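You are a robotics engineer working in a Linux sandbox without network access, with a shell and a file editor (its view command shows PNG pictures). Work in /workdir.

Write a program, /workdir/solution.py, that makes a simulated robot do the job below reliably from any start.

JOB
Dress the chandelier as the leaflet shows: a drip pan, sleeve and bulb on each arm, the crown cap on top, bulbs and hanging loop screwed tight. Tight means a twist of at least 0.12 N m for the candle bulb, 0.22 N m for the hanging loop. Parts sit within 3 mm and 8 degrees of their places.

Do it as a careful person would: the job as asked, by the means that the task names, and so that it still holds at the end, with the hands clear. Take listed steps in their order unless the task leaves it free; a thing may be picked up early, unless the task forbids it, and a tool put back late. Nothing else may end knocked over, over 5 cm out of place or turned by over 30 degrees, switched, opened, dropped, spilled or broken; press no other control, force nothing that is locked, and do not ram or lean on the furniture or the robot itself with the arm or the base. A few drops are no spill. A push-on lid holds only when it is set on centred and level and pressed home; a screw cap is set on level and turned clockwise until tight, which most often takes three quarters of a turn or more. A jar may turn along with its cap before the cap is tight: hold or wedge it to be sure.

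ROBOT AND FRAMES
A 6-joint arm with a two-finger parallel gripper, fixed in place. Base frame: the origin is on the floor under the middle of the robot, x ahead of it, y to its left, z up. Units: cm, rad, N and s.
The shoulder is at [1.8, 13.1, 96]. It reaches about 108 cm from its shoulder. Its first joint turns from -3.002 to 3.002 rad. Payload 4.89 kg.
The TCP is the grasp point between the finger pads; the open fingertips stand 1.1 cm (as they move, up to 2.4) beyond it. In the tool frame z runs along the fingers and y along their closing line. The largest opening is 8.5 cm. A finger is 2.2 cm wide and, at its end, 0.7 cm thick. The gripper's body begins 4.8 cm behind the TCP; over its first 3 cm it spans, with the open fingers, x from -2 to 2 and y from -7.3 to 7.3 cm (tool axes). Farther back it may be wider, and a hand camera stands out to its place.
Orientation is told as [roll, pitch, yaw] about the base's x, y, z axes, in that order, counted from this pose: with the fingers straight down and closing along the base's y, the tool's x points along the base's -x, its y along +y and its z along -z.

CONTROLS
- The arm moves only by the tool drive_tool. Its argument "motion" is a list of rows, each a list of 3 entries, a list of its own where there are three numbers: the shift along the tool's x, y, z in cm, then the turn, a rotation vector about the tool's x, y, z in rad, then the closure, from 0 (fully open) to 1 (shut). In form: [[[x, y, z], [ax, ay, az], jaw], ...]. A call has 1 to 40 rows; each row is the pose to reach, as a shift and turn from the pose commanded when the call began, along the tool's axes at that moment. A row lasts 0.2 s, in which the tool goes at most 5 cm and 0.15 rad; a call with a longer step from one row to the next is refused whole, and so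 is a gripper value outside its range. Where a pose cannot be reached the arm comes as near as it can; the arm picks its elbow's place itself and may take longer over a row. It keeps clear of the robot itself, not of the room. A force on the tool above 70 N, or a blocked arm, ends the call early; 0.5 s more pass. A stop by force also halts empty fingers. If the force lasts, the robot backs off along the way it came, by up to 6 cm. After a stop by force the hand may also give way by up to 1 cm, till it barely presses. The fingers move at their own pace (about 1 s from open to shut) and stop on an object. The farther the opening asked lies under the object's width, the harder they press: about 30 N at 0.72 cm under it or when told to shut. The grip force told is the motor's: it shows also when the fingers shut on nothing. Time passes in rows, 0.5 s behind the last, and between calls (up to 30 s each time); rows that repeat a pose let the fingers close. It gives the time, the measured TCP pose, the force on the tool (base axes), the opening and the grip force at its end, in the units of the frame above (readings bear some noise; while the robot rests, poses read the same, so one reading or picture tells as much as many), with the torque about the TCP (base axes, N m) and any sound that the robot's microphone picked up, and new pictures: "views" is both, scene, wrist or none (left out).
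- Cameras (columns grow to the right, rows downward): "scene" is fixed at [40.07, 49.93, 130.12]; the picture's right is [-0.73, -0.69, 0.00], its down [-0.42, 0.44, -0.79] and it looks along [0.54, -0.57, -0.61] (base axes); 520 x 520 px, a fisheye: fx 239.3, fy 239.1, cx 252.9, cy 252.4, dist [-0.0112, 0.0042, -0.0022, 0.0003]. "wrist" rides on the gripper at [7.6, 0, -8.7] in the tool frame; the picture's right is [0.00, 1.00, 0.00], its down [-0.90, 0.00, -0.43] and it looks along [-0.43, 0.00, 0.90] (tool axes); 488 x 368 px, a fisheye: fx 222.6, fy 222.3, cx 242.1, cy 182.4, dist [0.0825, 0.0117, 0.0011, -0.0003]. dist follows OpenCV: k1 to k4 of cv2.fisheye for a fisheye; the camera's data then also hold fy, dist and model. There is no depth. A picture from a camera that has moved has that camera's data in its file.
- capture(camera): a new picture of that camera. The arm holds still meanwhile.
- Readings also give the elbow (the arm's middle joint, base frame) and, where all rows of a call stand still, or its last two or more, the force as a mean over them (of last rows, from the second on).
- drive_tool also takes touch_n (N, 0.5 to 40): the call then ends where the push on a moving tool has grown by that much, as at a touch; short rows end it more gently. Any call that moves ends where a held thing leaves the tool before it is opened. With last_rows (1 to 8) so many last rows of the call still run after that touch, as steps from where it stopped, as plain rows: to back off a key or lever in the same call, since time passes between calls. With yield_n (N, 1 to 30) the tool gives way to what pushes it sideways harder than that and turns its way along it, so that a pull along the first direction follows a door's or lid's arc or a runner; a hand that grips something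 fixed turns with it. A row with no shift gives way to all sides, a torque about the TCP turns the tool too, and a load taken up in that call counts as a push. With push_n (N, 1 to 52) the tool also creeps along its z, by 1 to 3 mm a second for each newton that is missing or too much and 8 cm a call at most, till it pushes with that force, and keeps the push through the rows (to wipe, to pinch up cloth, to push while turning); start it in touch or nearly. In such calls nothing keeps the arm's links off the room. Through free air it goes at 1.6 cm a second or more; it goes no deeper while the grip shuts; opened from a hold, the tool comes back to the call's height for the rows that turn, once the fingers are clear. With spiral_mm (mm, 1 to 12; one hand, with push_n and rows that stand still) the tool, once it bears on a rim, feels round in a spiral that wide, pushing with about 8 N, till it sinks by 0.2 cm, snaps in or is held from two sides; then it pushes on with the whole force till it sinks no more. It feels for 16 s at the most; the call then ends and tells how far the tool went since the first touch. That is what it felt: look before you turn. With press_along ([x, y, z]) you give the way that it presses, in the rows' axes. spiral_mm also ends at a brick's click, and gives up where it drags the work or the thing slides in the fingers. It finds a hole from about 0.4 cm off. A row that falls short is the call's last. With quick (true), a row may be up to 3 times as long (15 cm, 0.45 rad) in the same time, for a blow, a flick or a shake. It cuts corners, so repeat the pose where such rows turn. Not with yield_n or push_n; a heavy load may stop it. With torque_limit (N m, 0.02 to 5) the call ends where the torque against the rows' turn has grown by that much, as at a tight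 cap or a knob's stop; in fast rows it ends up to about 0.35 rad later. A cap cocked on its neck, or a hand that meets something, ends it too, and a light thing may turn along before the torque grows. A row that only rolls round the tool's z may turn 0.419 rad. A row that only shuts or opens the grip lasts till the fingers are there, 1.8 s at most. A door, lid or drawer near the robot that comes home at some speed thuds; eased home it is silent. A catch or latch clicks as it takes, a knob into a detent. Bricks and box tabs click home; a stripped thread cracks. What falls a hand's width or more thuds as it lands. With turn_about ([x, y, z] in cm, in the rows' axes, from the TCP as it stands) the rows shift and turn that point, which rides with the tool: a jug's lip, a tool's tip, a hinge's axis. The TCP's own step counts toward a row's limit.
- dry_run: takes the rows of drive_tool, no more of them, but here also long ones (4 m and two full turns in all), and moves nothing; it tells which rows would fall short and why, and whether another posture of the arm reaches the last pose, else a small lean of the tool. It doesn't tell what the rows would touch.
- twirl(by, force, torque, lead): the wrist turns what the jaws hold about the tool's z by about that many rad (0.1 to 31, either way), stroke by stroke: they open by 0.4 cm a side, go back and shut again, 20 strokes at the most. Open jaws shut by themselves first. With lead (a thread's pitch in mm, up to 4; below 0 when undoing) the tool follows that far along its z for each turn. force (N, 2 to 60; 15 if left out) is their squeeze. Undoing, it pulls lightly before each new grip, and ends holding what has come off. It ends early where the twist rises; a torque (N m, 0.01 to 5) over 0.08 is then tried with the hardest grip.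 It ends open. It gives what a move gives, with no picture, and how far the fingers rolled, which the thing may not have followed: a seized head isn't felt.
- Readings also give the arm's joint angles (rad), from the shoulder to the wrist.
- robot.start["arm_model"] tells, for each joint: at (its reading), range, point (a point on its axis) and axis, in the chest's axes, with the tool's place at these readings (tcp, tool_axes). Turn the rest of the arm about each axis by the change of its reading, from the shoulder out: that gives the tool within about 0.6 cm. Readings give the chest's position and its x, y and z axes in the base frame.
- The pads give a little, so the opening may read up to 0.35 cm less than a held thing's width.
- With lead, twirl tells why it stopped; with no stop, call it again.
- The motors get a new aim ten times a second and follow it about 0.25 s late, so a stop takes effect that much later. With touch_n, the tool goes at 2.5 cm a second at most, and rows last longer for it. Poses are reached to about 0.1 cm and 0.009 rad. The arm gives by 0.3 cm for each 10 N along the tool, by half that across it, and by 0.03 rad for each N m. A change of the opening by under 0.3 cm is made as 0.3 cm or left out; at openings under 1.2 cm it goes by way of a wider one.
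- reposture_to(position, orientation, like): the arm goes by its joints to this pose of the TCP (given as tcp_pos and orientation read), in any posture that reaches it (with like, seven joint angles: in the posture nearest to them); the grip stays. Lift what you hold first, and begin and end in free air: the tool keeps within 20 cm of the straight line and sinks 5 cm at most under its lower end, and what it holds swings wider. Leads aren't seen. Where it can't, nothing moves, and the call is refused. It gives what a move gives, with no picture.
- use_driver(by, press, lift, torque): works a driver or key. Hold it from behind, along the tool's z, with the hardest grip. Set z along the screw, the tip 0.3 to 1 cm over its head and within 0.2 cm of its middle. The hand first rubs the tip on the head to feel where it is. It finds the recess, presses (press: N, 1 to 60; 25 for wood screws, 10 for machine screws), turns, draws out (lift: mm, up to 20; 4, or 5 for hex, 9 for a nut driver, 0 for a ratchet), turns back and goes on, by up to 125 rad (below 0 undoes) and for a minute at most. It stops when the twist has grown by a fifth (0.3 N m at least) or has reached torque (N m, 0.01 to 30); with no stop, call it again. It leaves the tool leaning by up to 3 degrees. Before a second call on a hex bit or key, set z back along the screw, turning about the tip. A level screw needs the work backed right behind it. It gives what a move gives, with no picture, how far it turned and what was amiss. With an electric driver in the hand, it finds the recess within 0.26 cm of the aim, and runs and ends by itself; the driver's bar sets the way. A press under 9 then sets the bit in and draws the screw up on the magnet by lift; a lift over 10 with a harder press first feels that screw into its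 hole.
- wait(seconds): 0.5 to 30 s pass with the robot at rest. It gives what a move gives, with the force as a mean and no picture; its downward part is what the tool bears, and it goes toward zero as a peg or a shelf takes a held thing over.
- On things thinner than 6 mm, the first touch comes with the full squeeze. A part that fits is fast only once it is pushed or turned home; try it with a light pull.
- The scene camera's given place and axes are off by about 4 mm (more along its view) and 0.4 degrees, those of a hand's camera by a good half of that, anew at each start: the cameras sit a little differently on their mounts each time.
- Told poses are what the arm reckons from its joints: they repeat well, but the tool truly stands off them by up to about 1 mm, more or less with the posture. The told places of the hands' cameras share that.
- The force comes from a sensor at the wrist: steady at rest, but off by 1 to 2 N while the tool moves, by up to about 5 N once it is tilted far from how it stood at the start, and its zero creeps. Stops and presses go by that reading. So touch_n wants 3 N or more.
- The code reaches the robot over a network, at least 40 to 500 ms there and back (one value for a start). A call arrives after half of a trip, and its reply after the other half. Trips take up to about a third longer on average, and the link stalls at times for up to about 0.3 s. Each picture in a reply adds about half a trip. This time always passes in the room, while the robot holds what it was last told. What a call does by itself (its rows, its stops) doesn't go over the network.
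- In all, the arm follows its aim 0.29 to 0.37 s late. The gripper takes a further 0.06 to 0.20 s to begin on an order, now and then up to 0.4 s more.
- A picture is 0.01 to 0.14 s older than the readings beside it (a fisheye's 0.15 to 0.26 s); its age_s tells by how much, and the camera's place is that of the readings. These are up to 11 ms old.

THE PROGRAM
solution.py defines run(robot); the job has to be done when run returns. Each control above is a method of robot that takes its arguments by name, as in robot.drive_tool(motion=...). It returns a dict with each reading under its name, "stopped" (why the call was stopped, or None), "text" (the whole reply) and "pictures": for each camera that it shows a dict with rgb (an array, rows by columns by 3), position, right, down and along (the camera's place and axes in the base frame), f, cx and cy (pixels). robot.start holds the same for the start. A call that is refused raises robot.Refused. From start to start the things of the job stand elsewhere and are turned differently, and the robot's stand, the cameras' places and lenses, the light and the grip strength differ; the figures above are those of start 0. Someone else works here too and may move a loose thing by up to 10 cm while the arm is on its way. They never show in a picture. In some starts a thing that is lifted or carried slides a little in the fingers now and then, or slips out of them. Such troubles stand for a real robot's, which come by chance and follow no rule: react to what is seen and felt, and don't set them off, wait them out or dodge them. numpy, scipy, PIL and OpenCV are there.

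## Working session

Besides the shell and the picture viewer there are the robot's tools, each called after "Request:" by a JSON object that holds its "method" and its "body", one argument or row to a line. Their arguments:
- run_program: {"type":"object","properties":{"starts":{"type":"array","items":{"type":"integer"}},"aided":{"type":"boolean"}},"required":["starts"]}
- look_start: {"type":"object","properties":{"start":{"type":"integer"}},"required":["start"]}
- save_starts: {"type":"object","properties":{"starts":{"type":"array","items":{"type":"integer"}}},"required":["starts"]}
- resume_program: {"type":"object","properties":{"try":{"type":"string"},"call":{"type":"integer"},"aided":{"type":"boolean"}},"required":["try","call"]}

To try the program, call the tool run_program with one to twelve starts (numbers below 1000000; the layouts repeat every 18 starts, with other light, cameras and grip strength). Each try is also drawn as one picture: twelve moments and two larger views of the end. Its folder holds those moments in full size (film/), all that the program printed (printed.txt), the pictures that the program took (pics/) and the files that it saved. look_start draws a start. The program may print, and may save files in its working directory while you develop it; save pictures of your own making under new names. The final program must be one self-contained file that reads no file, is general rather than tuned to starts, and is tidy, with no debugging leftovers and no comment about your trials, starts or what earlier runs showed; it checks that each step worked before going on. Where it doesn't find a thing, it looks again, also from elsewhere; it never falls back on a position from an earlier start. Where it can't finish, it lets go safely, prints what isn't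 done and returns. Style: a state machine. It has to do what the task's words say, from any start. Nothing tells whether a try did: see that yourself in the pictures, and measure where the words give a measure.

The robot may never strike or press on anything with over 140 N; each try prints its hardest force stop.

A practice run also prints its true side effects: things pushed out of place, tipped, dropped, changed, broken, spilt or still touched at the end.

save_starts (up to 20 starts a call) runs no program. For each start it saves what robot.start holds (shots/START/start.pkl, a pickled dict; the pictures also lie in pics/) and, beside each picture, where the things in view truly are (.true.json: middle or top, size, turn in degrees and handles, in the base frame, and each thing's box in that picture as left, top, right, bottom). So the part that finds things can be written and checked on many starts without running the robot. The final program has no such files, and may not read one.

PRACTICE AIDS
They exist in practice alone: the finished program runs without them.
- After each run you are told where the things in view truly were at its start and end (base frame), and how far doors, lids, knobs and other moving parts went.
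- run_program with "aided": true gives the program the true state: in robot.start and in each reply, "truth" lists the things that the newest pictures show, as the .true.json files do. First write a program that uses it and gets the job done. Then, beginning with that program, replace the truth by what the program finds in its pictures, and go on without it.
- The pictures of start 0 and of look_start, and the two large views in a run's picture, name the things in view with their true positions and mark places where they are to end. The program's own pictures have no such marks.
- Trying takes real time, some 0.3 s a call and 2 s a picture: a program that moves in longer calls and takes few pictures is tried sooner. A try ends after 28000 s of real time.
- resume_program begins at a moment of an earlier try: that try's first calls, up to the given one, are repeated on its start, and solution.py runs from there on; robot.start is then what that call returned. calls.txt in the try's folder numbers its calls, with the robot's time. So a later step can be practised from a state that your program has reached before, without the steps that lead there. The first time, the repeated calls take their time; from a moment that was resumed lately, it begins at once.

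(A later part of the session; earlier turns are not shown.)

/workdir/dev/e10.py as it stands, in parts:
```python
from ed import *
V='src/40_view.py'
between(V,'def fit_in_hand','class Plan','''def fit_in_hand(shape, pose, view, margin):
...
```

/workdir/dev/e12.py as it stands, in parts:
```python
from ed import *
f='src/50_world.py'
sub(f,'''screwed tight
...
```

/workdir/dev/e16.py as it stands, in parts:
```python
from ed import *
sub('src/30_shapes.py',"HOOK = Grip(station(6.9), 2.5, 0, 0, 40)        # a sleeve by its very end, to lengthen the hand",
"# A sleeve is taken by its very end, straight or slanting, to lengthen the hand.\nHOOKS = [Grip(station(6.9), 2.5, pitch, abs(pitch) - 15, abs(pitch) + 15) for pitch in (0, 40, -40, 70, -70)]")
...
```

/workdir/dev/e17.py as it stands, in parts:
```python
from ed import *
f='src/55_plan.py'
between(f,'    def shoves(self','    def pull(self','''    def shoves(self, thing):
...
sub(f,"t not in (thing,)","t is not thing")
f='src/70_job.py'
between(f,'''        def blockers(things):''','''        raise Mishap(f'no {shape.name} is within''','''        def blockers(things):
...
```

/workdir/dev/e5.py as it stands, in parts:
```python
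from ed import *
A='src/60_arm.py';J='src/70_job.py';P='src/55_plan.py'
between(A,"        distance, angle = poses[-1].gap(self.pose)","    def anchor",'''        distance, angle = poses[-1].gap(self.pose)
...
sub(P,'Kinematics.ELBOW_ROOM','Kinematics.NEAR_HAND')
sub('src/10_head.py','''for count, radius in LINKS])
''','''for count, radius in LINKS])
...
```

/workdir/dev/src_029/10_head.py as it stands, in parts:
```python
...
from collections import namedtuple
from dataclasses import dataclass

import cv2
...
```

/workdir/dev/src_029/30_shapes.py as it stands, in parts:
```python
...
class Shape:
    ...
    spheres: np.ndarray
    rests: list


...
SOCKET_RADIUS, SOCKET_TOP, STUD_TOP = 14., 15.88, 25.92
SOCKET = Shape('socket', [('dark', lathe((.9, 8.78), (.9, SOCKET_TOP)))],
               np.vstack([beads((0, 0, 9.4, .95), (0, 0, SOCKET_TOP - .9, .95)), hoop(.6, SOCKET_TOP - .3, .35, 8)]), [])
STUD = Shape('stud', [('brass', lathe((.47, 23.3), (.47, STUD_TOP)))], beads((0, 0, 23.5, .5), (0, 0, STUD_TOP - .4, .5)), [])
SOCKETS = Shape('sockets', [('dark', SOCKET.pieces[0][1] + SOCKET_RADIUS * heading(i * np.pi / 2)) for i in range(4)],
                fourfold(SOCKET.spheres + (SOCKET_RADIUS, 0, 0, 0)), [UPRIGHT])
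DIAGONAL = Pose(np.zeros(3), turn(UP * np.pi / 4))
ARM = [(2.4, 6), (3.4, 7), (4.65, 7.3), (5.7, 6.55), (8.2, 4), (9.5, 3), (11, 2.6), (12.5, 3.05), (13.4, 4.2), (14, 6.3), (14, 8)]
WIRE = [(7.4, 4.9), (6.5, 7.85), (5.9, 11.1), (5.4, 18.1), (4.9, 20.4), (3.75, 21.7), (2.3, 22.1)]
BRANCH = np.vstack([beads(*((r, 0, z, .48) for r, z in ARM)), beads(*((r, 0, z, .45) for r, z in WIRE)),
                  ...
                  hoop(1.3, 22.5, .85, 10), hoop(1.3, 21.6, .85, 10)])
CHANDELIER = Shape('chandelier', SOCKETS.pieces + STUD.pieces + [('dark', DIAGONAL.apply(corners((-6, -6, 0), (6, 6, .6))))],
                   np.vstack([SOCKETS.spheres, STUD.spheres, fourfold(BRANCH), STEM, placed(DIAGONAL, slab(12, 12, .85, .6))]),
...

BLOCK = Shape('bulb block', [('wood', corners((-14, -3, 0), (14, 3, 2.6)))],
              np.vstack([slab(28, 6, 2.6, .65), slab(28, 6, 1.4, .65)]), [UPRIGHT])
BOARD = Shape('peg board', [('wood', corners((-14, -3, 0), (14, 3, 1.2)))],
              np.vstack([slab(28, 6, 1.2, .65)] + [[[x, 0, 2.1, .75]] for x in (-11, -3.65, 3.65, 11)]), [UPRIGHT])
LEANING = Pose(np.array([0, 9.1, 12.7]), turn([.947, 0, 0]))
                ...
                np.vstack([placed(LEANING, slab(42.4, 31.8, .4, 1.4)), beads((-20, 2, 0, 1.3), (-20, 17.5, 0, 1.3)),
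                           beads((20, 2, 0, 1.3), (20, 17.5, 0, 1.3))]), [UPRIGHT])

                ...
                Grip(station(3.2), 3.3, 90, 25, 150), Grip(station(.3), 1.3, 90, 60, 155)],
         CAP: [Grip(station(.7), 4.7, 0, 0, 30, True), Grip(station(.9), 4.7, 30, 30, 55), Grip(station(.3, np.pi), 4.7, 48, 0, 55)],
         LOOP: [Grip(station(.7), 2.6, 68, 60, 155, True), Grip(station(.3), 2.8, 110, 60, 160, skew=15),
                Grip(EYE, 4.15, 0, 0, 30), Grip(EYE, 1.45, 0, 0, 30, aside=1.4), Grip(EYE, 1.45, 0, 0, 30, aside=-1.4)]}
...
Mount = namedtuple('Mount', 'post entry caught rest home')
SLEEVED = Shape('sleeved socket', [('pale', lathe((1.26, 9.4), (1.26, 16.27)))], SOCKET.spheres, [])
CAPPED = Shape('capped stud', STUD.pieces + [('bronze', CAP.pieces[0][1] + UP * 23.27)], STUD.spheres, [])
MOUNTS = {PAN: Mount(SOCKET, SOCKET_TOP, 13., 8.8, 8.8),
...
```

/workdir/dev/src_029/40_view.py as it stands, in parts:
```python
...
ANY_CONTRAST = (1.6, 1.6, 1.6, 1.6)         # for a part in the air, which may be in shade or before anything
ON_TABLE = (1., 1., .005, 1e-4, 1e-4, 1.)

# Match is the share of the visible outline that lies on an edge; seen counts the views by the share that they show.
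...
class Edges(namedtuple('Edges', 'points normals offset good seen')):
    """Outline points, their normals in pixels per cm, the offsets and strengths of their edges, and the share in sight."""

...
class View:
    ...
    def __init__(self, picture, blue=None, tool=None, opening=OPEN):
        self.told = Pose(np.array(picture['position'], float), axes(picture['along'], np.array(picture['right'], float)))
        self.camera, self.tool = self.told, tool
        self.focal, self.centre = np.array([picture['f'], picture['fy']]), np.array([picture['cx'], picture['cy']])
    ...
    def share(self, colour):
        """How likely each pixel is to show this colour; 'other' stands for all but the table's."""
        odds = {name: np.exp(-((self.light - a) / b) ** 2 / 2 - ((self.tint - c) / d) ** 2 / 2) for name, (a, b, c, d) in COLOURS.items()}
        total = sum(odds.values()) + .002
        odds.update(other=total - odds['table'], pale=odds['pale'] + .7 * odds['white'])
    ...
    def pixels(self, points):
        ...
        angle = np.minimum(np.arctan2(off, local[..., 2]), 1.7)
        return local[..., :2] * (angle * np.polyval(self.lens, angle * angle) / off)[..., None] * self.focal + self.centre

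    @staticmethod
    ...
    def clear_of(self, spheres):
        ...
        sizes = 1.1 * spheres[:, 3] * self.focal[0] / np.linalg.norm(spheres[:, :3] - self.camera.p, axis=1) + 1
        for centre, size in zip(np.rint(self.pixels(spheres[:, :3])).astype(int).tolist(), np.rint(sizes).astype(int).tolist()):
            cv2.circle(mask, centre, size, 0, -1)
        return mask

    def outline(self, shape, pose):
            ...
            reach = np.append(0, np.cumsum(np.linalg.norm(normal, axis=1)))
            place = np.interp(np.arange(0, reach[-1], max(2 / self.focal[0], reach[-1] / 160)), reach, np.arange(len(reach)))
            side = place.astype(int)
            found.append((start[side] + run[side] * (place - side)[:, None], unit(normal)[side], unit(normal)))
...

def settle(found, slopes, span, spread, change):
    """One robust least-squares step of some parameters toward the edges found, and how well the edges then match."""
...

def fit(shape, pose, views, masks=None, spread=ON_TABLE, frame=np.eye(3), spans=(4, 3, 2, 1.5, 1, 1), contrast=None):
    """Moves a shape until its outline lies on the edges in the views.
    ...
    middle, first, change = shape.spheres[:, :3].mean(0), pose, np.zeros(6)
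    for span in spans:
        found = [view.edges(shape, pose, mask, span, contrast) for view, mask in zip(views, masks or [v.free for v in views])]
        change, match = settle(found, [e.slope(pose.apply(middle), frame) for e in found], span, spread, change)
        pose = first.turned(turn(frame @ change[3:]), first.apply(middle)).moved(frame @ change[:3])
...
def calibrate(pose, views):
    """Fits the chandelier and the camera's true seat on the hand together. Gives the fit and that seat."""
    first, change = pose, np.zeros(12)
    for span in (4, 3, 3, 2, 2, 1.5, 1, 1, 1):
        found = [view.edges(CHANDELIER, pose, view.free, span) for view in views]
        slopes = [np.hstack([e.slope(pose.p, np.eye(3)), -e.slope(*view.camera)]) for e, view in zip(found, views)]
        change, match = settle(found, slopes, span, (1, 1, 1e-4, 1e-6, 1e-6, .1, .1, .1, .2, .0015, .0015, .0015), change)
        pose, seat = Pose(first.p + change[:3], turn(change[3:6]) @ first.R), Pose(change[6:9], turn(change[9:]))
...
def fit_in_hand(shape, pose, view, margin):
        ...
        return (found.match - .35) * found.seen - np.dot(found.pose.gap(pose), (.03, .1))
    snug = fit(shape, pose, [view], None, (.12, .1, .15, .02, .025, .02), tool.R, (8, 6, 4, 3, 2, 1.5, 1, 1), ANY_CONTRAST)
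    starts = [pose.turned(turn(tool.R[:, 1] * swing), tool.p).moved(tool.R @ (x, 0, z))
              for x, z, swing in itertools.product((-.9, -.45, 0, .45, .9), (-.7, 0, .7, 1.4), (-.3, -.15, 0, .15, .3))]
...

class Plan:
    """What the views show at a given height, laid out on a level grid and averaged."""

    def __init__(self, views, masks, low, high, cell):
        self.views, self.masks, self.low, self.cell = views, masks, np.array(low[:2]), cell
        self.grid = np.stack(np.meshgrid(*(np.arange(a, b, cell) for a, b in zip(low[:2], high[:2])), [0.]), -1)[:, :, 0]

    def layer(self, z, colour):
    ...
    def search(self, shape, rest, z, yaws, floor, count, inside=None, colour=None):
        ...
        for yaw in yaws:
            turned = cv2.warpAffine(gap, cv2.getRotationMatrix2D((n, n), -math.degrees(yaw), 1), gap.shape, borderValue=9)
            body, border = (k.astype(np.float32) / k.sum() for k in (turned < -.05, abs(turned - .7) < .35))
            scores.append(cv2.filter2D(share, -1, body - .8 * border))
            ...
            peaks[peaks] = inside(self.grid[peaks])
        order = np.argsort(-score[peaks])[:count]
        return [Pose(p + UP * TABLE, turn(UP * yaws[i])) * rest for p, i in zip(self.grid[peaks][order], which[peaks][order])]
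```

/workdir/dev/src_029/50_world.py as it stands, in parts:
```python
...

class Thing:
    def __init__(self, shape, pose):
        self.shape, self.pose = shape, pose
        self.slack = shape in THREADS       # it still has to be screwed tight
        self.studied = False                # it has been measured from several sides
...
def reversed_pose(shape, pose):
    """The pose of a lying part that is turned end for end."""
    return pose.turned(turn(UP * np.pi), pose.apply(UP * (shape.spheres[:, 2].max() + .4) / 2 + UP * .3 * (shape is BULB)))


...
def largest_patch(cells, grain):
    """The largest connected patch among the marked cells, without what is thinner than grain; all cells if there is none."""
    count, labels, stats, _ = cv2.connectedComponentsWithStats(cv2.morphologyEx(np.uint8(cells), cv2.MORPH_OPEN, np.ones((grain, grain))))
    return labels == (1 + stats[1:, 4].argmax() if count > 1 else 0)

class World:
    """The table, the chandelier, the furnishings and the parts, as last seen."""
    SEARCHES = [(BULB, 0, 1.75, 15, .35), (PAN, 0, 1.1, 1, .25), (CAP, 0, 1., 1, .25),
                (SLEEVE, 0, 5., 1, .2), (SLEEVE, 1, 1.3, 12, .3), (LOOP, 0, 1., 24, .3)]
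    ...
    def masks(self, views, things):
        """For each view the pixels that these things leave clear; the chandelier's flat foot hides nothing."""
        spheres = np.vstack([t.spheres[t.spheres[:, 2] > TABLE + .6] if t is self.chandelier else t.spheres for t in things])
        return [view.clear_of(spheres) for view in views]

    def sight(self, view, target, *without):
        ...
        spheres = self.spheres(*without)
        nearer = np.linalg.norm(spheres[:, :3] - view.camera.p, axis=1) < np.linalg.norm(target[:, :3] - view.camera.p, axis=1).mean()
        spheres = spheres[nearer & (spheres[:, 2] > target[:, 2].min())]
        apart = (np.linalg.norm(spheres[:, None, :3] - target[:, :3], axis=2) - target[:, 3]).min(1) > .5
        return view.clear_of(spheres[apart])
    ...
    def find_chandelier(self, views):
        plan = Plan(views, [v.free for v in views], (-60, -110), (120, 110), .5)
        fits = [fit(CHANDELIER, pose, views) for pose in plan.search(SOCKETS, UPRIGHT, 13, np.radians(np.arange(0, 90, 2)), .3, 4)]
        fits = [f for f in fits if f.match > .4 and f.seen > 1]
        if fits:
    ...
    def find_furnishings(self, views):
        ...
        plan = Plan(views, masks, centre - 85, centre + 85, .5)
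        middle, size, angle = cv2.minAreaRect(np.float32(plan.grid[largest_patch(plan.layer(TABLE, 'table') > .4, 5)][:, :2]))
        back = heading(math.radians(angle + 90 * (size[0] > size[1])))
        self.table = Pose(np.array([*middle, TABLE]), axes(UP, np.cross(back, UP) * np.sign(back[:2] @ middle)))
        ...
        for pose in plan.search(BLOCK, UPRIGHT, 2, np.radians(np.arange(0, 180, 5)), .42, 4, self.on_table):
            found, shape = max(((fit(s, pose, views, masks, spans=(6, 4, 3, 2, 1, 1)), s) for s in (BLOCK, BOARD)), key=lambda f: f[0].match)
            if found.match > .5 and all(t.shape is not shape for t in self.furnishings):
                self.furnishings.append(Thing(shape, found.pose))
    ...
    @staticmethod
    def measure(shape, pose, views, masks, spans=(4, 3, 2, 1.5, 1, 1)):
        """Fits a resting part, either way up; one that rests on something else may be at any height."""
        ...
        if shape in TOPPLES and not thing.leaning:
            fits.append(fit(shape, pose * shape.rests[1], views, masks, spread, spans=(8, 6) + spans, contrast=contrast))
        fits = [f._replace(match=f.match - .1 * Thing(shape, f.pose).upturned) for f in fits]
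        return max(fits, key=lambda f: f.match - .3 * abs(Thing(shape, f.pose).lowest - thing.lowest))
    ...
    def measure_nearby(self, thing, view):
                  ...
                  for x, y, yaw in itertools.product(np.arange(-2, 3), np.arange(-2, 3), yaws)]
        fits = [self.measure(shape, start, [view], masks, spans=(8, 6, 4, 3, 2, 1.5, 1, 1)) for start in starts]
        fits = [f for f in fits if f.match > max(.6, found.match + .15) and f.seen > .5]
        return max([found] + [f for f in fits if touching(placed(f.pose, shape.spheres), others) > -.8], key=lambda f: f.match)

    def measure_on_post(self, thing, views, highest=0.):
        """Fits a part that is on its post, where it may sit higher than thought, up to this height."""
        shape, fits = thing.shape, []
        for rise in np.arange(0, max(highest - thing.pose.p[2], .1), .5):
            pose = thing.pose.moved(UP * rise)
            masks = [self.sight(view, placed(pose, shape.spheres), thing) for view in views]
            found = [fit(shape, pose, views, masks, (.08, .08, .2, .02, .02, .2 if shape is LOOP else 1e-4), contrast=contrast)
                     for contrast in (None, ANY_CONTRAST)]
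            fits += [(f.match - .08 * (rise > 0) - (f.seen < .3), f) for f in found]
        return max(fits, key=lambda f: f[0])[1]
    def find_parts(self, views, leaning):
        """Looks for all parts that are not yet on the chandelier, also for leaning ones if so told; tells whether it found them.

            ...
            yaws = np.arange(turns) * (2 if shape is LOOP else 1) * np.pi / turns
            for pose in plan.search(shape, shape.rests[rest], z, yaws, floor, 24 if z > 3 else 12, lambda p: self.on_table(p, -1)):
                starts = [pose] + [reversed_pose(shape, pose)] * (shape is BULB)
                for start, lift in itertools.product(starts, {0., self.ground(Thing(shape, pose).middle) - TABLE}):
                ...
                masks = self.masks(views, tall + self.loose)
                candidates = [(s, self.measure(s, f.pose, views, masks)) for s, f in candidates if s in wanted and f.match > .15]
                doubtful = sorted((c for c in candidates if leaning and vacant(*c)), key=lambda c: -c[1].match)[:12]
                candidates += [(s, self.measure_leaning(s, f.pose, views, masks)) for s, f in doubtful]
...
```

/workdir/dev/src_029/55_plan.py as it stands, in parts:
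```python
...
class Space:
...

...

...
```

```bash
cd /workdir/dev; cat > tidy1.py <<'EOF'
from ed import *
S='src/30_shapes.py'
sub(S,"""SOCKET = Shape('socket', [('dark', lathe((.9, 8.78), (.9, SOCKET_TOP)))],
               np.vstack([beads((0, 0, 9.4, .95), (0, 0, SOCKET_TOP - .9, .95)), hoop(.6, SOCKET_TOP - .3, .35, 8)]), [])
STUD = Shape('stud', [('brass', lathe((.47, 23.3), (.47, STUD_TOP)))], beads((0, 0, 23.5, .5), (0, 0, STUD_TOP - .4, .5)), [])
""","""SOCKET = Shape('socket', [('dark', lathe((.9, 8.78), (.9, SOCKET_TOP)))],
               np.vstack([beads((0, 0, 9.4, .95), (0, 0, SOCKET_TOP - .9, .95)), hoop(.6, SOCKET_TOP - .3, .35, 8)]))
STUD = Shape('stud', [('brass', lathe((.47, 23.3), (.47, STUD_TOP)))],
             beads((0, 0, 23.5, .5), (0, 0, STUD_TOP - .4, .5)))
""")
sub(S,"    rests: list\n","    rests: list = ()\n")
sub(S,"(1.26, 16.27)))], SOCKET.spheres, [])","(1.26, 16.27)))], SOCKET.spheres)")
sub(S,"UP * 23.27)], STUD.spheres, [])","UP * 23.27)], STUD.spheres)")
sub(S,"""(SOCKET_RADIUS, 0, 0, 0)), [UPRIGHT])
DIAGONAL""","""(SOCKET_RADIUS, 0, 0, 0)))
DIAGONAL""")
sub(S,"(12.5, 3.05), (13.4, 4.2), (14, 6.3), (14, 8)]","(12.5, 3.05), (13.4, 4.2),\n       (14, 6.3), (14, 8)]")
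between(S,"CHANDELIER = Shape(","BLOCK = Shape(","""FOOT = Shape('foot', [('dark', DIAGONAL.apply(corners((-6, -6, 0), (6, 6, .6))))],
             placed(DIAGONAL, slab(12, 12, .85, .6)))
CHANDELIER = Shape('chandelier', SOCKETS.pieces + STUD.pieces + FOOT.pieces,
                   np.vstack([SOCKETS.spheres, STUD.spheres, fourfold(BRANCH), STEM, FOOT.spheres]))

""")
sub(S,"slab(28, 6, 1.4, .65)]), [UPRIGHT])","slab(28, 6, 1.4, .65)]))")
sub(S,"(-11, -3.65, 3.65, 11)]), [UPRIGHT])","(-11, -3.65, 3.65, 11)]))")
sub(S,"(20, 17.5, 0, 1.3))]), [UPRIGHT])","(20, 17.5, 0, 1.3))]))")
sub(S,"4.7, 30, 30, 55), Grip(station(.3, np.pi), 4.7, 48, 0, 55)],","4.7, 30, 30, 55),\n               Grip(station(.3, np.pi), 4.7, 48, 0, 55)],")

V='src/40_view.py'
sub(V,'"""Outline points, their normals in pixels per cm, the offsets and strengths of their edges, and the share in sight."""','"""Outline points, their normals in pixels per cm, their edges\' offsets and strengths, and the share in sight."""')
sub(V,"""        self.told = Pose(np.array(picture['position'], float), axes(picture['along'], np.array(picture['right'], float)))
""","""        position, right = np.array(picture['position'], float), np.array(picture['right'], float)
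        self.told = Pose(position, axes(picture['along'], right))
""")
sub(V,"((self.tint - c) / d) ** 2 / 2) for name, (a, b, c, d) in COLOURS.items()}","((self.tint - c) / d) ** 2 / 2)\n                for name, (a, b, c, d) in COLOURS.items()}")
sub(V,"""        return local[..., :2] * (angle * np.polyval(self.lens, angle * angle) / off)[..., None] * self.focal + self.centre
""","""        scale = angle * np.polyval(self.lens, angle * angle) / off
        return local[..., :2] * scale[..., None] * self.focal + self.centre
""")
sub(V,"""        for centre, size in zip(np.rint(self.pixels(spheres[:, :3])).astype(int).tolist(), np.rint(sizes).astype(int).tolist()):
            cv2.circle(mask, centre, size, 0, -1)
""","""        for column, row, size in np.rint(np.column_stack([self.pixels(spheres[:, :3]), sizes])).astype(int).tolist():
            cv2.circle(mask, (column, row), size, 0, -1)
""")
sub(V,"""            place = np.interp(np.arange(0, reach[-1], max(2 / self.focal[0], reach[-1] / 160)), reach, np.arange(len(reach)))
""","""            spacing = max(2 / self.focal[0], reach[-1] / 160)
            place = np.interp(np.arange(0, reach[-1], spacing), reach, np.arange(len(reach)))
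""")
sub(V,"""    for span in spans:
        found = [view.edges(shape, pose, mask, span, contrast) for view, mask in zip(views, masks or [v.free for v in views])]
""","""    masks = masks or [view.free for view in views]
    for span in spans:
        found = [view.edges(shape, pose, mask, span, contrast) for view, mask in zip(views, masks)]
""")
sub(V,"""    first, change = pose, np.zeros(12)
""","""    first, change = pose, np.zeros(12)
    spread = (1, 1, 1e-4, 1e-6, 1e-6, .1) + (.1, .1, .2, .0015, .0015, .0015)
""")
sub(V,"settle(found, slopes, span, (1, 1, 1e-4, 1e-6, 1e-6, .1, .1, .1, .2, .0015, .0015, .0015), change)","settle(found, slopes, span, spread, change)")
sub(V,"""    snug = fit(shape, pose, [view], None, (.12, .1, .15, .02, .025, .02), tool.R, (8, 6, 4, 3, 2, 1.5, 1, 1), ANY_CONTRAST)
""","""    snug = fit(shape, pose, [view], None, (.12, .1, .15, .02, .025, .02), tool.R, (8, 6) + SPANS, ANY_CONTRAST)
""")
sub(V,"frame=np.eye(3), spans=(4, 3, 2, 1.5, 1, 1), contrast=None):","frame=np.eye(3), spans=SPANS, contrast=None):")
sub(V,"ON_TABLE = (1., 1., .005, 1e-4, 1e-4, 1.)\n","ON_TABLE = (1., 1., .005, 1e-4, 1e-4, 1.)   # how a thing that rests on the table may be off, as for fit\nSPANS = (4, 3, 2, 1.5, 1, 1)                # how many pixels away edges are sought, step by step\n")
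sub(V,"""        self.grid = np.stack(np.meshgrid(*(np.arange(a, b, cell) for a, b in zip(low[:2], high[:2])), [0.]), -1)[:, :, 0]
""","""        self.grid = level_grid(low, high, cell)
""")
sub(V,"""class Plan:
""",'''def level_grid(low, high, cell):
    """Points (rows, columns, 3) at height zero between two corners."""
    return np.stack(np.meshgrid(*(np.arange(a, b, cell) for a, b in zip(low[:2], high[:2])), [0.]), -1)[:, :, 0]


class Plan:
''')
sub(V,"self.views, self.masks, self.low, self.cell = views, masks, np.array(low[:2]), cell","self.views, self.masks, self.cell = views, masks, cell")
sub(V,"""            turned = cv2.warpAffine(gap, cv2.getRotationMatrix2D((n, n), -math.degrees(yaw), 1), gap.shape, borderValue=9)
""","""            rotation = cv2.getRotationMatrix2D((n, n), -math.degrees(yaw), 1)
            turned = cv2.warpAffine(gap, rotation, gap.shape, borderValue=9)
""")
sub(V,"""        order = np.argsort(-score[peaks])[:count]
        return [Pose(p + UP * TABLE, turn(UP * yaws[i])) * rest for p, i in zip(self.grid[peaks][order], which[peaks][order])]""",
"""        spots, which = self.grid[peaks] + UP * TABLE, which[peaks]
        return [Pose(spots[i], turn(UP * yaws[which[i]])) * rest for i in np.argsort(-score[peaks])[:count]]""")

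W='src/50_world.py'
sub(W,"""    return pose.turned(turn(UP * np.pi), pose.apply(UP * (shape.spheres[:, 2].max() + .4) / 2 + UP * .3 * (shape is BULB)))
""","""    middle = (shape.spheres[:, 2].max() + .4) / 2 + .3 * (shape is BULB)
    return pose.turned(turn(UP * np.pi), pose.apply(UP * middle))
""")
between(W,'    """The largest connected patch','    return labels ==','''    """The largest connected patch of marked cells, without what is thinner than grain; all cells if there is none."""
    cells = cv2.morphologyEx(np.uint8(cells), cv2.MORPH_OPEN, np.ones((grain, grain)))
    count, labels, stats, _ = cv2.connectedComponentsWithStats(cells)
''')
sub(W,"""        spheres = np.vstack([t.spheres[t.spheres[:, 2] > TABLE + .6] if t is self.chandelier else t.spheres for t in things])
""","""        spheres = np.vstack([t.spheres[t.spheres[:, 2] > TABLE + .6] if t is self.chandelier else t.spheres
                             for t in things])
""")
sub(W,"""        nearer = np.linalg.norm(spheres[:, :3] - view.camera.p, axis=1) < np.linalg.norm(target[:, :3] - view.camera.p, axis=1).mean()
        spheres = spheres[nearer & (spheres[:, 2] > target[:, 2].min())]
""","""        distances, to_target = (np.linalg.norm(s[:, :3] - view.camera.p, axis=1) for s in (spheres, target))
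        spheres = spheres[(distances < to_target.mean()) & (spheres[:, 2] > target[:, 2].min())]
""")
sub(W,"""        fits = [fit(CHANDELIER, pose, views) for pose in plan.search(SOCKETS, UPRIGHT, 13, np.radians(np.arange(0, 90, 2)), .3, 4)]
""","""        yaws = np.radians(np.arange(0, 90, 2))
        fits = [fit(CHANDELIER, pose, views) for pose in plan.search(SOCKETS, UPRIGHT, 13, yaws, .3, 4)]
""")
sub(W,"""        middle, size, angle = cv2.minAreaRect(np.float32(plan.grid[largest_patch(plan.layer(TABLE, 'table') > .4, 5)][:, :2]))
""","""        top = plan.grid[largest_patch(plan.layer(TABLE, 'table') > .4, 5)]
        middle, size, angle = cv2.minAreaRect(np.float32(top[:, :2]))
""")
sub(W,"""            found, shape = max(((fit(s, pose, views, masks, spans=(6, 4, 3, 2, 1, 1)), s) for s in (BLOCK, BOARD)), key=lambda f: f[0].match)
""","""            fits = {shape: fit(shape, pose, views, masks, spans=(6, 4, 3, 2, 1, 1)) for shape in (BLOCK, BOARD)}
            shape, found = max(fits.items(), key=lambda item: item[1].match)
""")
sub(W,"def measure(shape, pose, views, masks, spans=(4, 3, 2, 1.5, 1, 1)):","def measure(shape, pose, views, masks, spans=SPANS):")
sub(W,"""            fits.append(fit(shape, pose * shape.rests[1], views, masks, spread, spans=(8, 6) + spans, contrast=contrast))
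""","""            flipped = pose * shape.rests[1]
            fits.append(fit(shape, flipped, views, masks, spread, spans=(8, 6) + spans, contrast=contrast))
""")
sub(W,"spans=(8, 6, 4, 3, 2, 1.5, 1, 1)) for start","spans=(8, 6) + SPANS) for start")
sub(W,"""        fits = [f for f in fits if f.match > max(.6, found.match + .15) and f.seen > .5]
        return max([found] + [f for f in fits if touching(placed(f.pose, shape.spheres), others) > -.8], key=lambda f: f.match)
""","""        fits = [f for f in fits if f.match > max(.6, found.match + .15) and f.seen > .5
                and touching(placed(f.pose, shape.spheres), others) > -.8]
        return max([found] + fits, key=lambda f: f.match)
""")
sub(W,"""        shape, fits = thing.shape, []
""","""        shape, fits = thing.shape, []
        spread = (.08, .08, .2, .02, .02, .2 if shape is LOOP else 1e-4)
""")
sub(W,"""            found = [fit(shape, pose, views, masks, (.08, .08, .2, .02, .02, .2 if shape is LOOP else 1e-4), contrast=contrast)
                     for contrast in (None, ANY_CONTRAST)]
""","""            found = [fit(shape, pose, views, masks, spread, contrast=contrast) for contrast in (None, ANY_CONTRAST)]
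""")
sub(W,"""Looks for all parts that are not yet on the chandelier, also for leaning ones if so told; tells whether it found them.""","""Looks for the parts that are not yet fitted, also for leaning ones if so told; tells whether it found all.""")
sub(W,"""            for pose in plan.search(shape, shape.rests[rest], z, yaws, floor, 24 if z > 3 else 12, lambda p: self.on_table(p, -1)):
""","""            count = 24 if z > 3 else 12
            for pose in plan.search(shape, shape.rests[rest], z, yaws, floor, count, lambda p: self.on_table(p, -1)):
""")
sub(W,"""for s, f in candidates if s in wanted and f.match > .15]""","""for s, f in candidates
                              if s in wanted and f.match > .15]""")
sub(W,"""    SEARCHES = [""","""    # What is searched for: the shape, its way of resting, the height looked at, the turns tried, and the least score.
    SEARCHES = [""")
sub(W,"""class Thing:
    def""",'''class Thing:
    """A shape in its place."""

    def''')

P='src/55_plan.py'
sub(P,'"""How far the arm, the hand and its load (spheres in the tool frame) stay clear of everything; and ways through it."""','"""How far arm, hand and load (spheres in the tool frame) stay clear of everything; and ways through it all."""')
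sub(P,"""            clear.append(2 * (np.linalg.norm(hand[:, -40:, None] - arm[:, None, Kinematics.NEAR_HAND], axis=3).min((1, 2)) - 5))
""","""            folded = np.linalg.norm(hand[:, -40:, None] - arm[:, None, Kinematics.NEAR_HAND], axis=3)
            clear.append(2 * (folded.min((1, 2)) - 5))
""")
sub(P,'"""Poses that lead in straight legs from a tight place into the open, without coming closer to anything; or None."""','"""Poses that lead in straight legs from a tight place into the open, coming no closer to anything; or None."""')
sub(P,"""            load = np.column_stack([load[:, :3], np.minimum(load[:, 3], self.to_things(pose.apply(load[:, :3]), 1.8) - .04)])
""","""            room = self.to_things(pose.apply(load[:, :3]), 1.8)
            load = np.column_stack([load[:, :3], np.minimum(load[:, 3], room - .04)])
""")
sub(P,"""        poses = pose.moved(lift + steps[:, None] * unit(np.array([back, back + UP, UP] if load is None else [UP, back + UP, back]))[:, None])
""","""        ways = unit(np.array([back, back + UP, UP] if load is None else [UP, back + UP, back]))
        poses = pose.moved(lift + steps[:, None] * ways[:, None])
""")
sub(P,'"""Climbs toward more room by small random steps, keeping the best paths, and straightens the first to get out."""','"""Climbs toward more room by small random steps, keeping the best paths; straightens the first to get out."""')
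sub(P,"""            score = clear + np.minimum(worst[parent], clear) + .1 * away + .03 * poses.p[:, 2] + chance.normal(0, .05, 250)
""","""            worst = np.minimum(worst[parent], clear)
            score = clear + worst + .1 * away + .03 * poses.p[:, 2] + chance.normal(0, .05, 250)
""")
sub(P,"for i in best], np.minimum(worst[parent], clear)[best]","for i in best], worst[best]")
between(P,"    def straightened(","    def leg(",'''    def straightened(self, path, opening, load):
        """The path without the corners that can be cut at no loss of room."""
        clear, kept = self.clearance(Pose.stack(path), opening, load), [0]

        def roomy(i, k):
            cut = Pose.stack([path[i].blend(path[k], (n - i) / (k - i)) for n in range(i, k)])
            return (self.clearance(cut, opening, load) >= np.minimum(clear[i:k], .9) - .05).all()
        while kept[-1] < len(path) - 1:
            last = kept[-1]
            kept.append(next((k for k in range(len(path) - 1, last + 1, -2) if roomy(last, k)), last + 1))
        return [path[i] for i in kept]

''')
sub(P,"""            reached = free(self.kinematics.chain(np.array([path[-1] for path in paths]))[0])
            return list(itertools.islice((path for path in itertools.compress(paths, reached) if passable(*path[-2:])), 8))
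""","""            paths = itertools.compress(paths, free(self.kinematics.chain(np.array([path[-1] for path in paths]))[0]))
            return list(itertools.islice((path for path in paths if passable(*path[-2:])), 8))
""")
sub(P,"""        cost = np.interp(clearance, (-.1, Space.TIGHT, .8), (7.8, 2.4, 0)) + 4 * np.maximum(.2 - slack, 0) + .6 * (1 + rise) ** 2
        for failed in self.world.failed:
            cost += 2 * ((np.linalg.norm(poses.p - failed.p, axis=-1) < 3) & ((poses.R * failed.R).sum((-1, -2)) > 2.75))
""","""        cost = np.interp(clearance, (-.1, Space.TIGHT, .8), (7.8, 2.4, 0))
        cost += 4 * np.maximum(.2 - slack, 0) + .6 * (1 + rise) ** 2
        for failed in self.world.failed:
            near, aligned = np.linalg.norm(poses.p - failed.p, axis=-1) < 3, (poses.R * failed.R).sum((-1, -2)) > 2.75
            cost += 2 * (near & aligned)
""")
sub(P,'"""Tool poses and their costs for rows of azimuth, pitch, roll, offset across the pads and depth in the fingers."""','"""Tool poses and their costs for rows of azimuth, pitch, roll, offset across the pads and depth in them."""')
sub(P,"""        poses = Pose(frame.p, R) * Pose(np.column_stack([-across, 0 * x + grip.aside, bite - fingertip(grip.width)]), np.eye(3))
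        cost = 2 * abs(pitch - grip.best) / grip.most + 4 * abs(y) + abs(roll) / max(.7 * grip.skew, 1) + 1.5 * abs(offset) + 1.2 - bite
""","""        shift = np.column_stack([-across, 0 * x + grip.aside, bite - fingertip(grip.width)])
        poses = Pose(frame.p, R) * Pose(shift, np.eye(3))
        cost = (2 * abs(pitch - grip.best) / grip.most + 4 * abs(y) + abs(roll) / max(.7 * grip.skew, 1)
                + 1.5 * abs(offset) + 1.2 - bite)
""")
sub(P,"""        parts = [thing.pose] + [reversed_pose(SLEEVE, thing.pose)] * bool(thing.shape is SLEEVE and thing.pose.R[2, 2] < .7)
""","""        either_end = thing.shape is SLEEVE and thing.pose.R[2, 2] < .7
        parts = [thing.pose, reversed_pose(SLEEVE, thing.pose)] if either_end else [thing.pose]
""")
sub(P,"""                best = ways[np.sort(np.unique(ways[:, :2] // (15, 45), axis=0, return_index=True)[1])[:int(3 + 57 * spread)]]
                scatter = chance.normal(size=(900 // len(best), *best.shape)) * (10, 10, .6 * grip.skew, .5, .5) * spread
                poses, cost, ways = self.grip_poses(thing, part, grip, np.vstack([best, *(best + scatter)]))
""","""                distinct = np.sort(np.unique(ways[:, :2] // (15, 45), axis=0, return_index=True)[1])
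                best = ways[distinct[:int(3 + 57 * spread)]]
                scatter = chance.normal(size=(900 // len(best), *best.shape)) * (10, 10, .6 * grip.skew, .5, .5)
                poses, cost, ways = self.grip_poses(thing, part, grip, np.vstack([best, *(best + scatter * spread)]))
""")
sub(P,'"""The pick with its ways out, and dearer where the part brushes along something; None if it cannot get to the goal."""','"""The pick with its ways out, dearer where the part brushes something; None if it cannot get to the goal."""')
sub(P,"""        heights = np.append(mount.rest + np.arange(3) * .5, np.linspace(mount.rest, mount.entry + .8, 4)[1:])
""","""        heights = np.append(mount.rest + np.arange(3) * .5, np.linspace(mount.rest, mount.entry + .8, 4)[1:])
        levels = range(3 if thing.shape is PAN else 1)      # a pan may be let go a little above its seat
""")
sub(P,"for i in range(3 if thing.shape is PAN else 1)])","for i in levels])")
sub(P,"""            found += [Delivery(cost[i], spot, looks.at((look[:, i].argmin(), i)), poses.at((-1, i)), poses.at((release[:, i].argmin(), i)))
                      for i in np.flatnonzero(np.isfinite(cost))]
""","""            found += [Delivery(cost[i], spot, looks.at((look[:, i].argmin(), i)), poses.at((-1, i)),
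                               poses.at((release[:, i].argmin(), i))) for i in np.flatnonzero(np.isfinite(cost))]
""")
sub(P,"""        part, body = Thing(thing.shape, tool * held), tool.apply(np.vstack([corners(*box) for box in hand_boxes(OPEN)[-5:]]))
""","""        part = Thing(thing.shape, tool * held)
        body = tool.apply(np.vstack([corners(*box) for box in hand_boxes(OPEN)[-5:]]))
""")
sub(P,"""        bad = np.maximum(12 - room, 0) / 2 + np.maximum(abs(reach - 64) - 10, 0) / 8 + np.linalg.norm(spots - thing.middle, axis=1) / 60
""","""        bad = (np.maximum(12 - room, 0) / 2 + np.maximum(abs(reach - 64) - 10, 0) / 8
               + np.linalg.norm(spots - thing.middle, axis=1) / 60)
""")
sub(P,"""            parts = Pose.stack([part.pose.moved(spots[i] - foot).turned(turn(UP * a), spots[i]) for a in np.arange(18) * np.pi / 9])
""","""            laid = part.pose.moved(spots[i] - foot)
            parts = Pose.stack([laid.turned(turn(UP * yaw), spots[i]) for yaw in np.arange(18) * np.pi / 9])
""")
sub(P,"for z in (6, 1, 0))) for k in np.flatnonzero(np.isfinite(cost))]","for z in (6, 1, 0)))\n                      for k in np.flatnonzero(np.isfinite(cost))]")
sub(P,"""                alike = [(pose, pitch) for grip, pose, pitch in tried if grip is pick.grip]
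                if len(alike) > 9 // len(grips) + 1 or any(
                        np.dot(pick.pose.gap(pose), (.3, 1)) < .15 or abs(pick.pitch - pitch) < 5 for pose, pitch in alike):
                    continue
""","""                alike = [np.dot(pick.pose.gap(pose), (.3, 1)) < .15 or abs(pick.pitch - pitch) < 5
                         for grip, pose, pitch in tried if grip is pick.grip]
                if len(alike) > 9 // len(grips) + 1 or any(alike):
                    continue
""")
sub(P,"""                ends = self.set_downs(thing, held, pick.grip.width) if aside else self.deliveries(thing, held, pick.grip.width)
""","""                ends = (self.set_downs if aside else self.deliveries)(thing, held, pick.grip.width)
""")
sub(P,"""            way, steps, moved = unit(shift), np.arange(round(np.linalg.norm(shift)) + 2), Thing(thing.shape, thing.pose.moved(shift))
""","""            way, steps = unit(shift), np.arange(round(np.linalg.norm(shift)) + 2)
            moved = Thing(thing.shape, thing.pose.moved(shift))
""")
sub(P,"""            poses = Pose(point + 1.26 * slope[:, None] * UP, parts) * held.inverse()
""","""            # A slanting sleeve pushes with the low side of its rim.
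            ends = point + 1.26 * slope[:, None] * UP - parts[:, :, 2] * (1, 1, 0) * (thing.shape is not PAN)
            poses = Pose(ends, parts) * held.inverse()
""")
sub(P,'"""For a part that is out of reach: the pick of a sleeve to move it with, if there is one, and the path of its end."""','"""For a part that is out of reach: the pick of a sleeve to move it with, if any, and the path of its end."""')
sub(P,'"""The best clockwise arc for turning a part on its post, as tool poses a notch apart, placed about zero; or None."""','"""The best clockwise arc for turning a part on its post: tool poses a notch apart, about zero; or None."""')

A='src/60_arm.py'
sub(A,"""            self.aim = min([self.aim] + along([self.aim] + poses, .05, .005), key=lambda a: np.dot(a.gap(self.pose), (1, 10)))
""","""            passed = [self.aim] + along([self.aim] + poses, .05, .005)
            self.aim = min(passed, key=lambda a: np.dot(a.gap(self.pose), (1, 10)))
""")

J='src/70_job.py'
sub(J,"""                views += self.circle(world.chandelier.pose.p + 14 * UP, (-150, -80, 80, 150), -.1, [(-15, 0, 20), (-11, 0, 20), (-7, 0, 21)])
""","""                views += self.circle(world.chandelier.pose.p + 14 * UP, (-150, -80, 80, 150), -.1,
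                                     [(-15, 0, 20), (-11, 0, 20), (-7, 0, 21)])
""")
sub(J,"""(-150, -90, -30, 30, 90, 150), .1, [(-16, 0, 26), (-14, 0, 33), (-8, 0, 36)])""","""(-150, -90, -30, 30, 90, 150), .1,
                                     [(-16, 0, 26), (-14, 0, 33), (-8, 0, 36)])""")
sub(J,"""        ground = np.stack(np.meshgrid(np.arange(-110, 130, 1.5), np.arange(-130, 130, 1.5), [TABLE]), -1)[:, :, 0]
""","""        ground = level_grid((-110, -130), (130, 130), 1.5) + UP * TABLE
""")
sub(J,"""        due = sorted((t for t in world.loose if t.shape is shape), key=lambda t: (world.failures(t), t not in self.awkward))
""","""        due = [t for t in world.loose if t.shape is shape]
        due.sort(key=lambda t: (world.failures(t), t not in self.awkward))
""")
sub(J,"""            self.pick, way = pick._replace(part=shift * pick.part, pose=shift * pick.pose), [shift * pose for pose in way]
""","""            self.pick = pick._replace(part=shift * pick.part, pose=shift * pick.pose)
            way = [shift * pose for pose in way]
""")
sub(J,"""        thing, world = self.thing, self.world
        views = [self.look()] + self.circle(thing.middle, (-130, -45, 45, 130), .3, [(2, 0, 10), (0, 0, 16), (-2, 0, 26)])
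""","""        thing, world, views = self.thing, self.world, [self.look()]
        views += self.circle(thing.middle, (-130, -45, 45, 130), .3, [(2, 0, 10), (0, 0, 16), (-2, 0, 26)])
""")
sub(J,"""        found = max((measure(thing.shape, thing.pose, views, masks) for measure in (world.measure, world.measure_leaning)),
                    key=lambda f: f.match)
""","""        fits = [measure(thing.shape, thing.pose, views, masks) for measure in (world.measure, world.measure_leaning)]
        found = max(fits, key=lambda f: f.match)
""")
sub(J,"""        mask = self.world.sight(view, placed(post, mount.post.spheres), thing) & view.clear_of(placed(found.pose, thing.shape.spheres))
""","""        mask = self.world.sight(view, placed(post, mount.post.spheres), thing)
        mask &= view.clear_of(placed(found.pose, thing.shape.spheres))
""")
sub(J,"""_replace(hover=upright.moved(UP * (mount.entry + .4)), release=upright.moved(UP * drop))""","""_replace(hover=upright.moved(UP * (mount.entry + .4)),
                                               release=upright.moved(UP * drop))""")
sub(J,"""        if excess() > .3 * confined and arm.creep([arm.aim.moved(UP * (delivery.look.p - arm.aim.p)), delivery.look], .5, 12):
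""","""        way_back = [arm.aim.moved(UP * (delivery.look.p - arm.aim.p)), delivery.look]
        if excess() > .3 * confined and arm.creep(way_back, .5, 12):
""")
sub(J,"""            thing.pose = Pose(thing.pose.p - UP * thread.lead * done / NOTCHES, turn(-UP * 2 * np.pi * done / NOTCHES) @ thing.pose.R)
""","""            down = -UP * done / NOTCHES
            thing.pose = Pose(thing.pose.p + down * thread.lead, turn(down * 2 * np.pi) @ thing.pose.R)
""")
sub(J,"""    def set_down(self):
""",'''    def set_down(self):
        """Lays the part on the table and measures where it has come to rest."""
''')
EOF
python3 tidy1.py && ./build.sh && awk 'length>120{print FNR": "$0}' ../solution.py; grep -n "\.rests" src/*.py
```

```text
1743 lines
src/50_world.py:30:        tilts = np.arccos(np.clip([pose.R[2, 2] for pose in [self.pose, UPRIGHT] + self.shape.rests], -1, 1))
src/50_world.py:142:            flipped = pose * shape.rests[1]
src/50_world.py:153:        middle, sides = Thing(shape, pose).middle, [pose] + [pose * shape.rests[-1]] * (shape in TOPPLES)
src/50_world.py:198:            for pose in plan.search(shape, shape.rests[rest], z, yaws, floor, count, lambda p: self.on_table(p, -1)):
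```

```bash
cd /workdir/dev; python3 - <<'EOF'
from ed import *
sub('src/30_shapes.py',"    rests: list = ()\n","    rests: list = field(default_factory=list)\n")
sub('src/10_head.py',"from dataclasses import dataclass\n","from dataclasses import dataclass, field\n")
EOF
./build.sh; cat > lint.py <<'EOF'
import ast,re,collections
src=open('/workdir/solution.py').read();T=ast.parse(src)
for f in ast.walk(T):
    if isinstance(f,ast.FunctionDef):
        st={n.id for n in ast.walk(f) if isinstance(n,ast.Name) and isinstance(n.ctx,ast.Store)}|{a.arg for a in f.args.args}
        ld={n.id for n in ast.walk(f) if isinstance(n,ast.Name) and isinstance(n.ctx,ast.Load)}
        u=st-ld-{'_','self'}
        if u:print('unused in',f.name,u)
        if len(re.findall(r'\b'+f.name+r'\b',src))<2 and not f.name.startswith('__'):print('uncalled',f.name)
top={n.id for s in T.body if isinstance(s,ast.Assign) for n in ast.walk(s) if isinstance(n,ast.Name) and isinstance(n.ctx,ast.Store)}
for n in top:
    if len(re.findall(r'\b'+n+r'\b',src))<2:print('unused global',n)
at=collections.Counter((n.attr,type(n.ctx).__name__) for n in ast.walk(T) if isinstance(n,ast.Attribute))
for (a,c) in at:
    if c=='Store' and (a,'Load') not in at:print('unread attr',a)
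import builtins
names={n.id for n in ast.walk(T) if isinstance(n,ast.Name) and isinstance(n.ctx,ast.Store)}|{n.name for n in ast.walk(T) if isinstance(n,(ast.FunctionDef,ast.ClassDef,ast.ExceptHandler))}|{n.arg for n in ast.walk(T) if isinstance(n,ast.arg)}|{(a.asname or a.name) for n in ast.walk(T) if isinstance(n,(ast.Import,ast.ImportFrom)) for a in n.names}
print('undefined',{n.id for n in ast.walk(T) if isinstance(n,ast.Name)}-names-set(dir(builtins)))
print('long',[i+1 for i,l in enumerate(src.split('\n')) if len(l)>120])
EOF
python3 lint.py; head -20 p0.py; head -12 p1.py; ./par.sh p4.py
```

```text
1743 lines
undefined set()
long []
from lib import *
SH={s.name:s for s in (PAN,SLEEVE,BULB,CAP,LOOP,CHANDELIER,BLOCK,BOARD,LEAFLET)}
def world_pkl(i):
    c,f,l,t,h=pickle.load(open(f'/workdir/data/world{i}.pkl','rb'));W=World()
    g=lambda ts:[Thing(SH[n],Pose(p,R)) for n,p,R in ts]
    W.chandelier=g(c)[0];W.furnishings=g(f);W.loose=g(l);W.table=Pose(*t);W.half=h
    if i==10:W.loose.append(Thing(SLEEVE,Pose(np.array([59.8,-1.1,74.]),np.eye(3))))
    if i==14:W.loose.append(Thing(SLEEVE,Pose(np.array([78.1,3.,75.15]),np.eye(3))))
    return W
def top(W,k=4.4,extra=None):
    im=np.full((int(80*k),int(128*k),3),255,np.uint8);T=W.table.inverse()
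    f=lambda p:(int((p[0]+64)*k*16),int((40-p[1])*k*16))
    cv2.rectangle(im,f((-60,-35)),f((60,35)),(220,190,160),-1,8,4)
    col={PAN:(40,90,140),SLEEVE:(0,160,0),BULB:(255,255,255),CAP:(0,0,255),LOOP:(255,0,255),CHANDELIER:(0,0,0),BLOCK:(100,170,210),BOARD:(130,200,240),LEAFLET:(180,180,180)}
    for t in W.furnishings+W.loose+W.fitted+[W.chandelier]:
        for s in placed(T,t.spheres):cv2.circle(im,f(s),int(s[3]*k*16),col[t.shape],-1,cv2.LINE_AA,4)
    for r in (60,80,90):cv2.circle(im,f(T.apply(np.array([6,0,74.]))),int(r*k*16),(0,200,255),1,cv2.LINE_AA,4)
    return im
if __name__=='__main__':
    mont([top(world_pkl(i)) for i in range(18)],'m.png',3,1)
from p0 import *
def kin(i):return Kinematics(pickle.load(open(f'/workdir/shots/{i}/start.pkl','rb')))
def sim(i):
    W=world_pkl(i);P=Planner(kin(i),W);t0=time.time();o=f'{i}:'
    for shape in ORDER:
        c=[t for t in W.loose if t.shape is shape]
        ps=[p for p in (P.fetch(t) for t in c) if p] or [p for p in (P.fetch(t,True) for t in c) if p]
        if not ps:
            t=c[0];o+=f" [{shape.name.split()[1]} NONE picks={len(P.picks(t,fine=True))} at {t.middle.round(0)}]";spot=W.posts(shape)[0]
        else:
            p=min(ps,key=lambda p:p.cost);t=p.thing;d=P.deliveries(t,p.pose.inverse()*p.part,p.grip.width,W.posts(shape))[0];spot=d.spot
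            e,l=P.leave(p);r=P.space(t).route(l[-1],d.look,p.grip.width,placed(p.pose.inverse(),t.spheres))
0: p10/1.2 p0/0.6 p0/0.6 p0/0.6 s10/0.2 s10/0.2 s10/0.2 s10/0.2 [b[ 52. -18.] now 0.3,97/4.0 later 0.3,95/4.1] [b[77. -9.] now 0.3,90/1.2 later 3.2,120/1.6] [b[88.  2.] now 5.15,100/0.9 later 0.3,100/2.0] b40/0.4 c0/0.8 l80/1.7 12s
2: p0/1.3 [p[ 72. -14.] now 1.3,-46/4.5 later 1.3,-47/4.5] p0/0.6 p0/0.6 s10/0.2 s10/0.2 s50/1.2 s10/0.2 b50/0.4 [b[ 67. -29.] now 5.15,120/1.2 later 0.3,80/2.5] [b[ 57. -32.] now 0.3,100/1.3 later 3.2,120/2.7] b50/0.4 c0/0.8 l80/1.8 20s
4: p0/0.6 p0/0.6 p0/0.6 p0/0.8 s10/0.2 s10/0.2 s40/0.3 s10/0.2 b50/0.4 b50/0.4 b80/2.6 [b[ 42. -37.] now 5.15,100/1.2 later 5.15,120/1.5] c0/0.8 [l[ 55. -42.] now 3.9,0/1.7 later 3.9,-20/5.2] 23s
6: p0/0.6 p0/0.6 p10/1.2 p0/0.6 s10/0.2 s10/0.2 s10/0.2 s10/0.2 b77/2.5 b50/1.2 [b[ 52. -83.] now 7.2,103/4.9 later 7.2,122/5.0] b50/1.0 c25/3.1 [l[ 69. -63.] now 0.3,98/7.5 later NONE] 44s
8: p0/0.6 p-10/1.8 p0/0.6 [p[ 72. -24.] now 1.3,41/4.0 later 1.3,-48/4.3] s10/0.2 s10/0.2 s20/0.5 s10/0.2 b70/1.0 b50/0.4 b60/0.7 [b[ 58. -38.] now 0.3,100/2.1 later 0.3,114/2.7] c0/0.8 [l[ 67. -32.] now 3.9,-17/4.9 later 3.9,20/5.2] 36s
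10: p0/0.6 p0/0.6 p0/0.6 p0/0.6 s10/0.2 s40/0.8 s50/0.9 s10/0.2 b60/0.7 b70/3.3 b50/0.4 b-90/3.7 c0/0.8 l60/2.4 4s
12: p-10/1.2 p40/2.3 p10/1.2 [p[ 93. -58.] now NONE later NONE] s10/0.2 s10/0.2 s10/0.2 s10/0.5 b60/0.7 [b[ 70. -44.] now 5.15,75/2.3 later 5.15,75/4.2] [b[ 50. -63.] now 5.15,110/1.0 later 5.15,120/1.2] [b[ 40. -34.] now 0.3,90/1.2 later 0.3,90/1.2] c-4/2.6 l80/1.7 23s
14: p-20/1.6 p-10/1.2 p0/0.6 p-20/1.6 s40/0.3 [s[ 92. -19.] now 6.0,-2/7.3 later 6.0,-2/7.0] s40/0.3 s40/0.4 [b[ 76. -26.] now 7.2,39/4.6 later 0.3,70/4.9] b79/3.8 [b[ 78. -16.] now 0.3,60/5.7 later 0.3,61/5.7] b50/1.6 c-10/1.7 [l[ 86. -55.] now 0.7,120/0.9 later 0.7,120/0.9] 66s
16: p0/0.6 p0/0.6 p30/2.0 p-30/2.1 s10/0.2 s10/0.2 s40/0.3 s10/0.2 b50/0.4 b40/2.4 b80/2.4 [b[ 65. -47.] now 5.15,110/1.0 later 5.15,99/2.8] c0/0.8 l90/2.1 10s
1: p0/0.6 p0/0.6 p0/0.6 p30/2.0 s40/0.3 s10/0.2 s10/0.2 s10/0.2 b60/0.7 [b[ 53. -25.] now 0.3,80/1.7 later 5.15,90/1.0] [b[ 66. -44.] now 5.15,90/2.8 later 0.3,132/2.7] b70/1.4 c0/0.8 [l[ 49. -40.] now 0.7,90/0.5 later 0.7,110/0.7] 14s
3: p0/0.6 p0/0.6 p-10/1.2 p10/1.2 s10/0.2 s50/1.0 s10/0.2 s10/0.2 b90/3.0 b80/2.8 [b[55. 10.] now 5.15,100/0.9 later 5.15,110/1.0] b60/1.3 c28/3.4 l90/2.1 8s
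5: p-20/2.2 p0/0.6 p20/1.9 p0/0.6 s50/1.1 s10/0.2 s40/0.3 s20/0.3 b79/3.8 b50/0.4 b-50/1.6 [b[61.  4.] now 0.3,80/1.6 later 5.15,100/2.5] [c[82.  5.] now 0.9,40/2.5 later 0.9,40/2.5] l80/1.8 13s
7: p0/0.6 p0/0.6 p-30/2.0 p10/1.2 s10/0.2 s10/0.2 s40/0.3 s10/0.2 b50/0.4 b50/0.4 b71/3.2 [b[ 82. -50.] now 5.15,-87/2.2 later 3.2,85/11.6] [c[ 72. -60.] now 0.7,0/2.0 later 0.9,47/8.2] l-80/3.5 25s
9: p0/0.6 p0/0.6 p0/0.6 p0/0.6 s10/0.2 s10/0.2 s10/0.2 s10/0.2 [b[50. 27.] now 5.15,100/0.9 later 5.15,110/1.0] [b[63. 58.] now 5.15,100/1.6 later 5.15,-102/4.1] b50/0.4 b70/1.0 c0/0.8 l68/2.6 9s
11: p0/0.6 p0/0.6 p0/0.6 p-10/1.8 s10/0.2 s10/0.2 s30/0.9 s10/0.3 b50/0.4 b80/1.9 b50/0.4 b60/2.5 c0/0.8 l90/2.5 9s
13: p0/0.6 p0/0.6 p0/0.6 p0/0.6 s10/0.2 s40/0.3 s40/0.3 s10/0.4 b60/0.7 b80/1.7 [b[ 63. -11.] now 0.3,90/1.2 later 5.15,130/1.3] b40/0.4 c-15/2.1 [l[91. -5.] now 3.9,-10/2.6 later 3.9,-5/5.2] 18s
15: p-20/1.9 p0/0.6 p-10/1.6 p10/1.2 s10/0.2 s10/0.2 s10/0.2 s10/0.2 [b[ 67. -50.] now 0.3,110/4.1 later 0.3,74/3.4] b34/3.0 b71/3.0 [b[ 44. -78.] now 3.2,90/1.2 later 3.2,90/1.2] c-19/2.5 [l[ 48. -56.] now 0.3,143/7.6 later 0.3,135/8.2] 124s
17: p0/0.6 p0/0.6 p0/1.1 p0/0.6 s10/0.2 s10/0.2 s-60/1.7 s10/0.3 b50/0.4 b50/0.4 b70/1.0 [b[ 47. -62.] now 0.3,91/5.6 later 0.3,89/5.8] c0/0.8 l80/1.7 38s
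```

```bash
cd /workdir/dev; ./build.sh 10
```

```text
1814 lines
```

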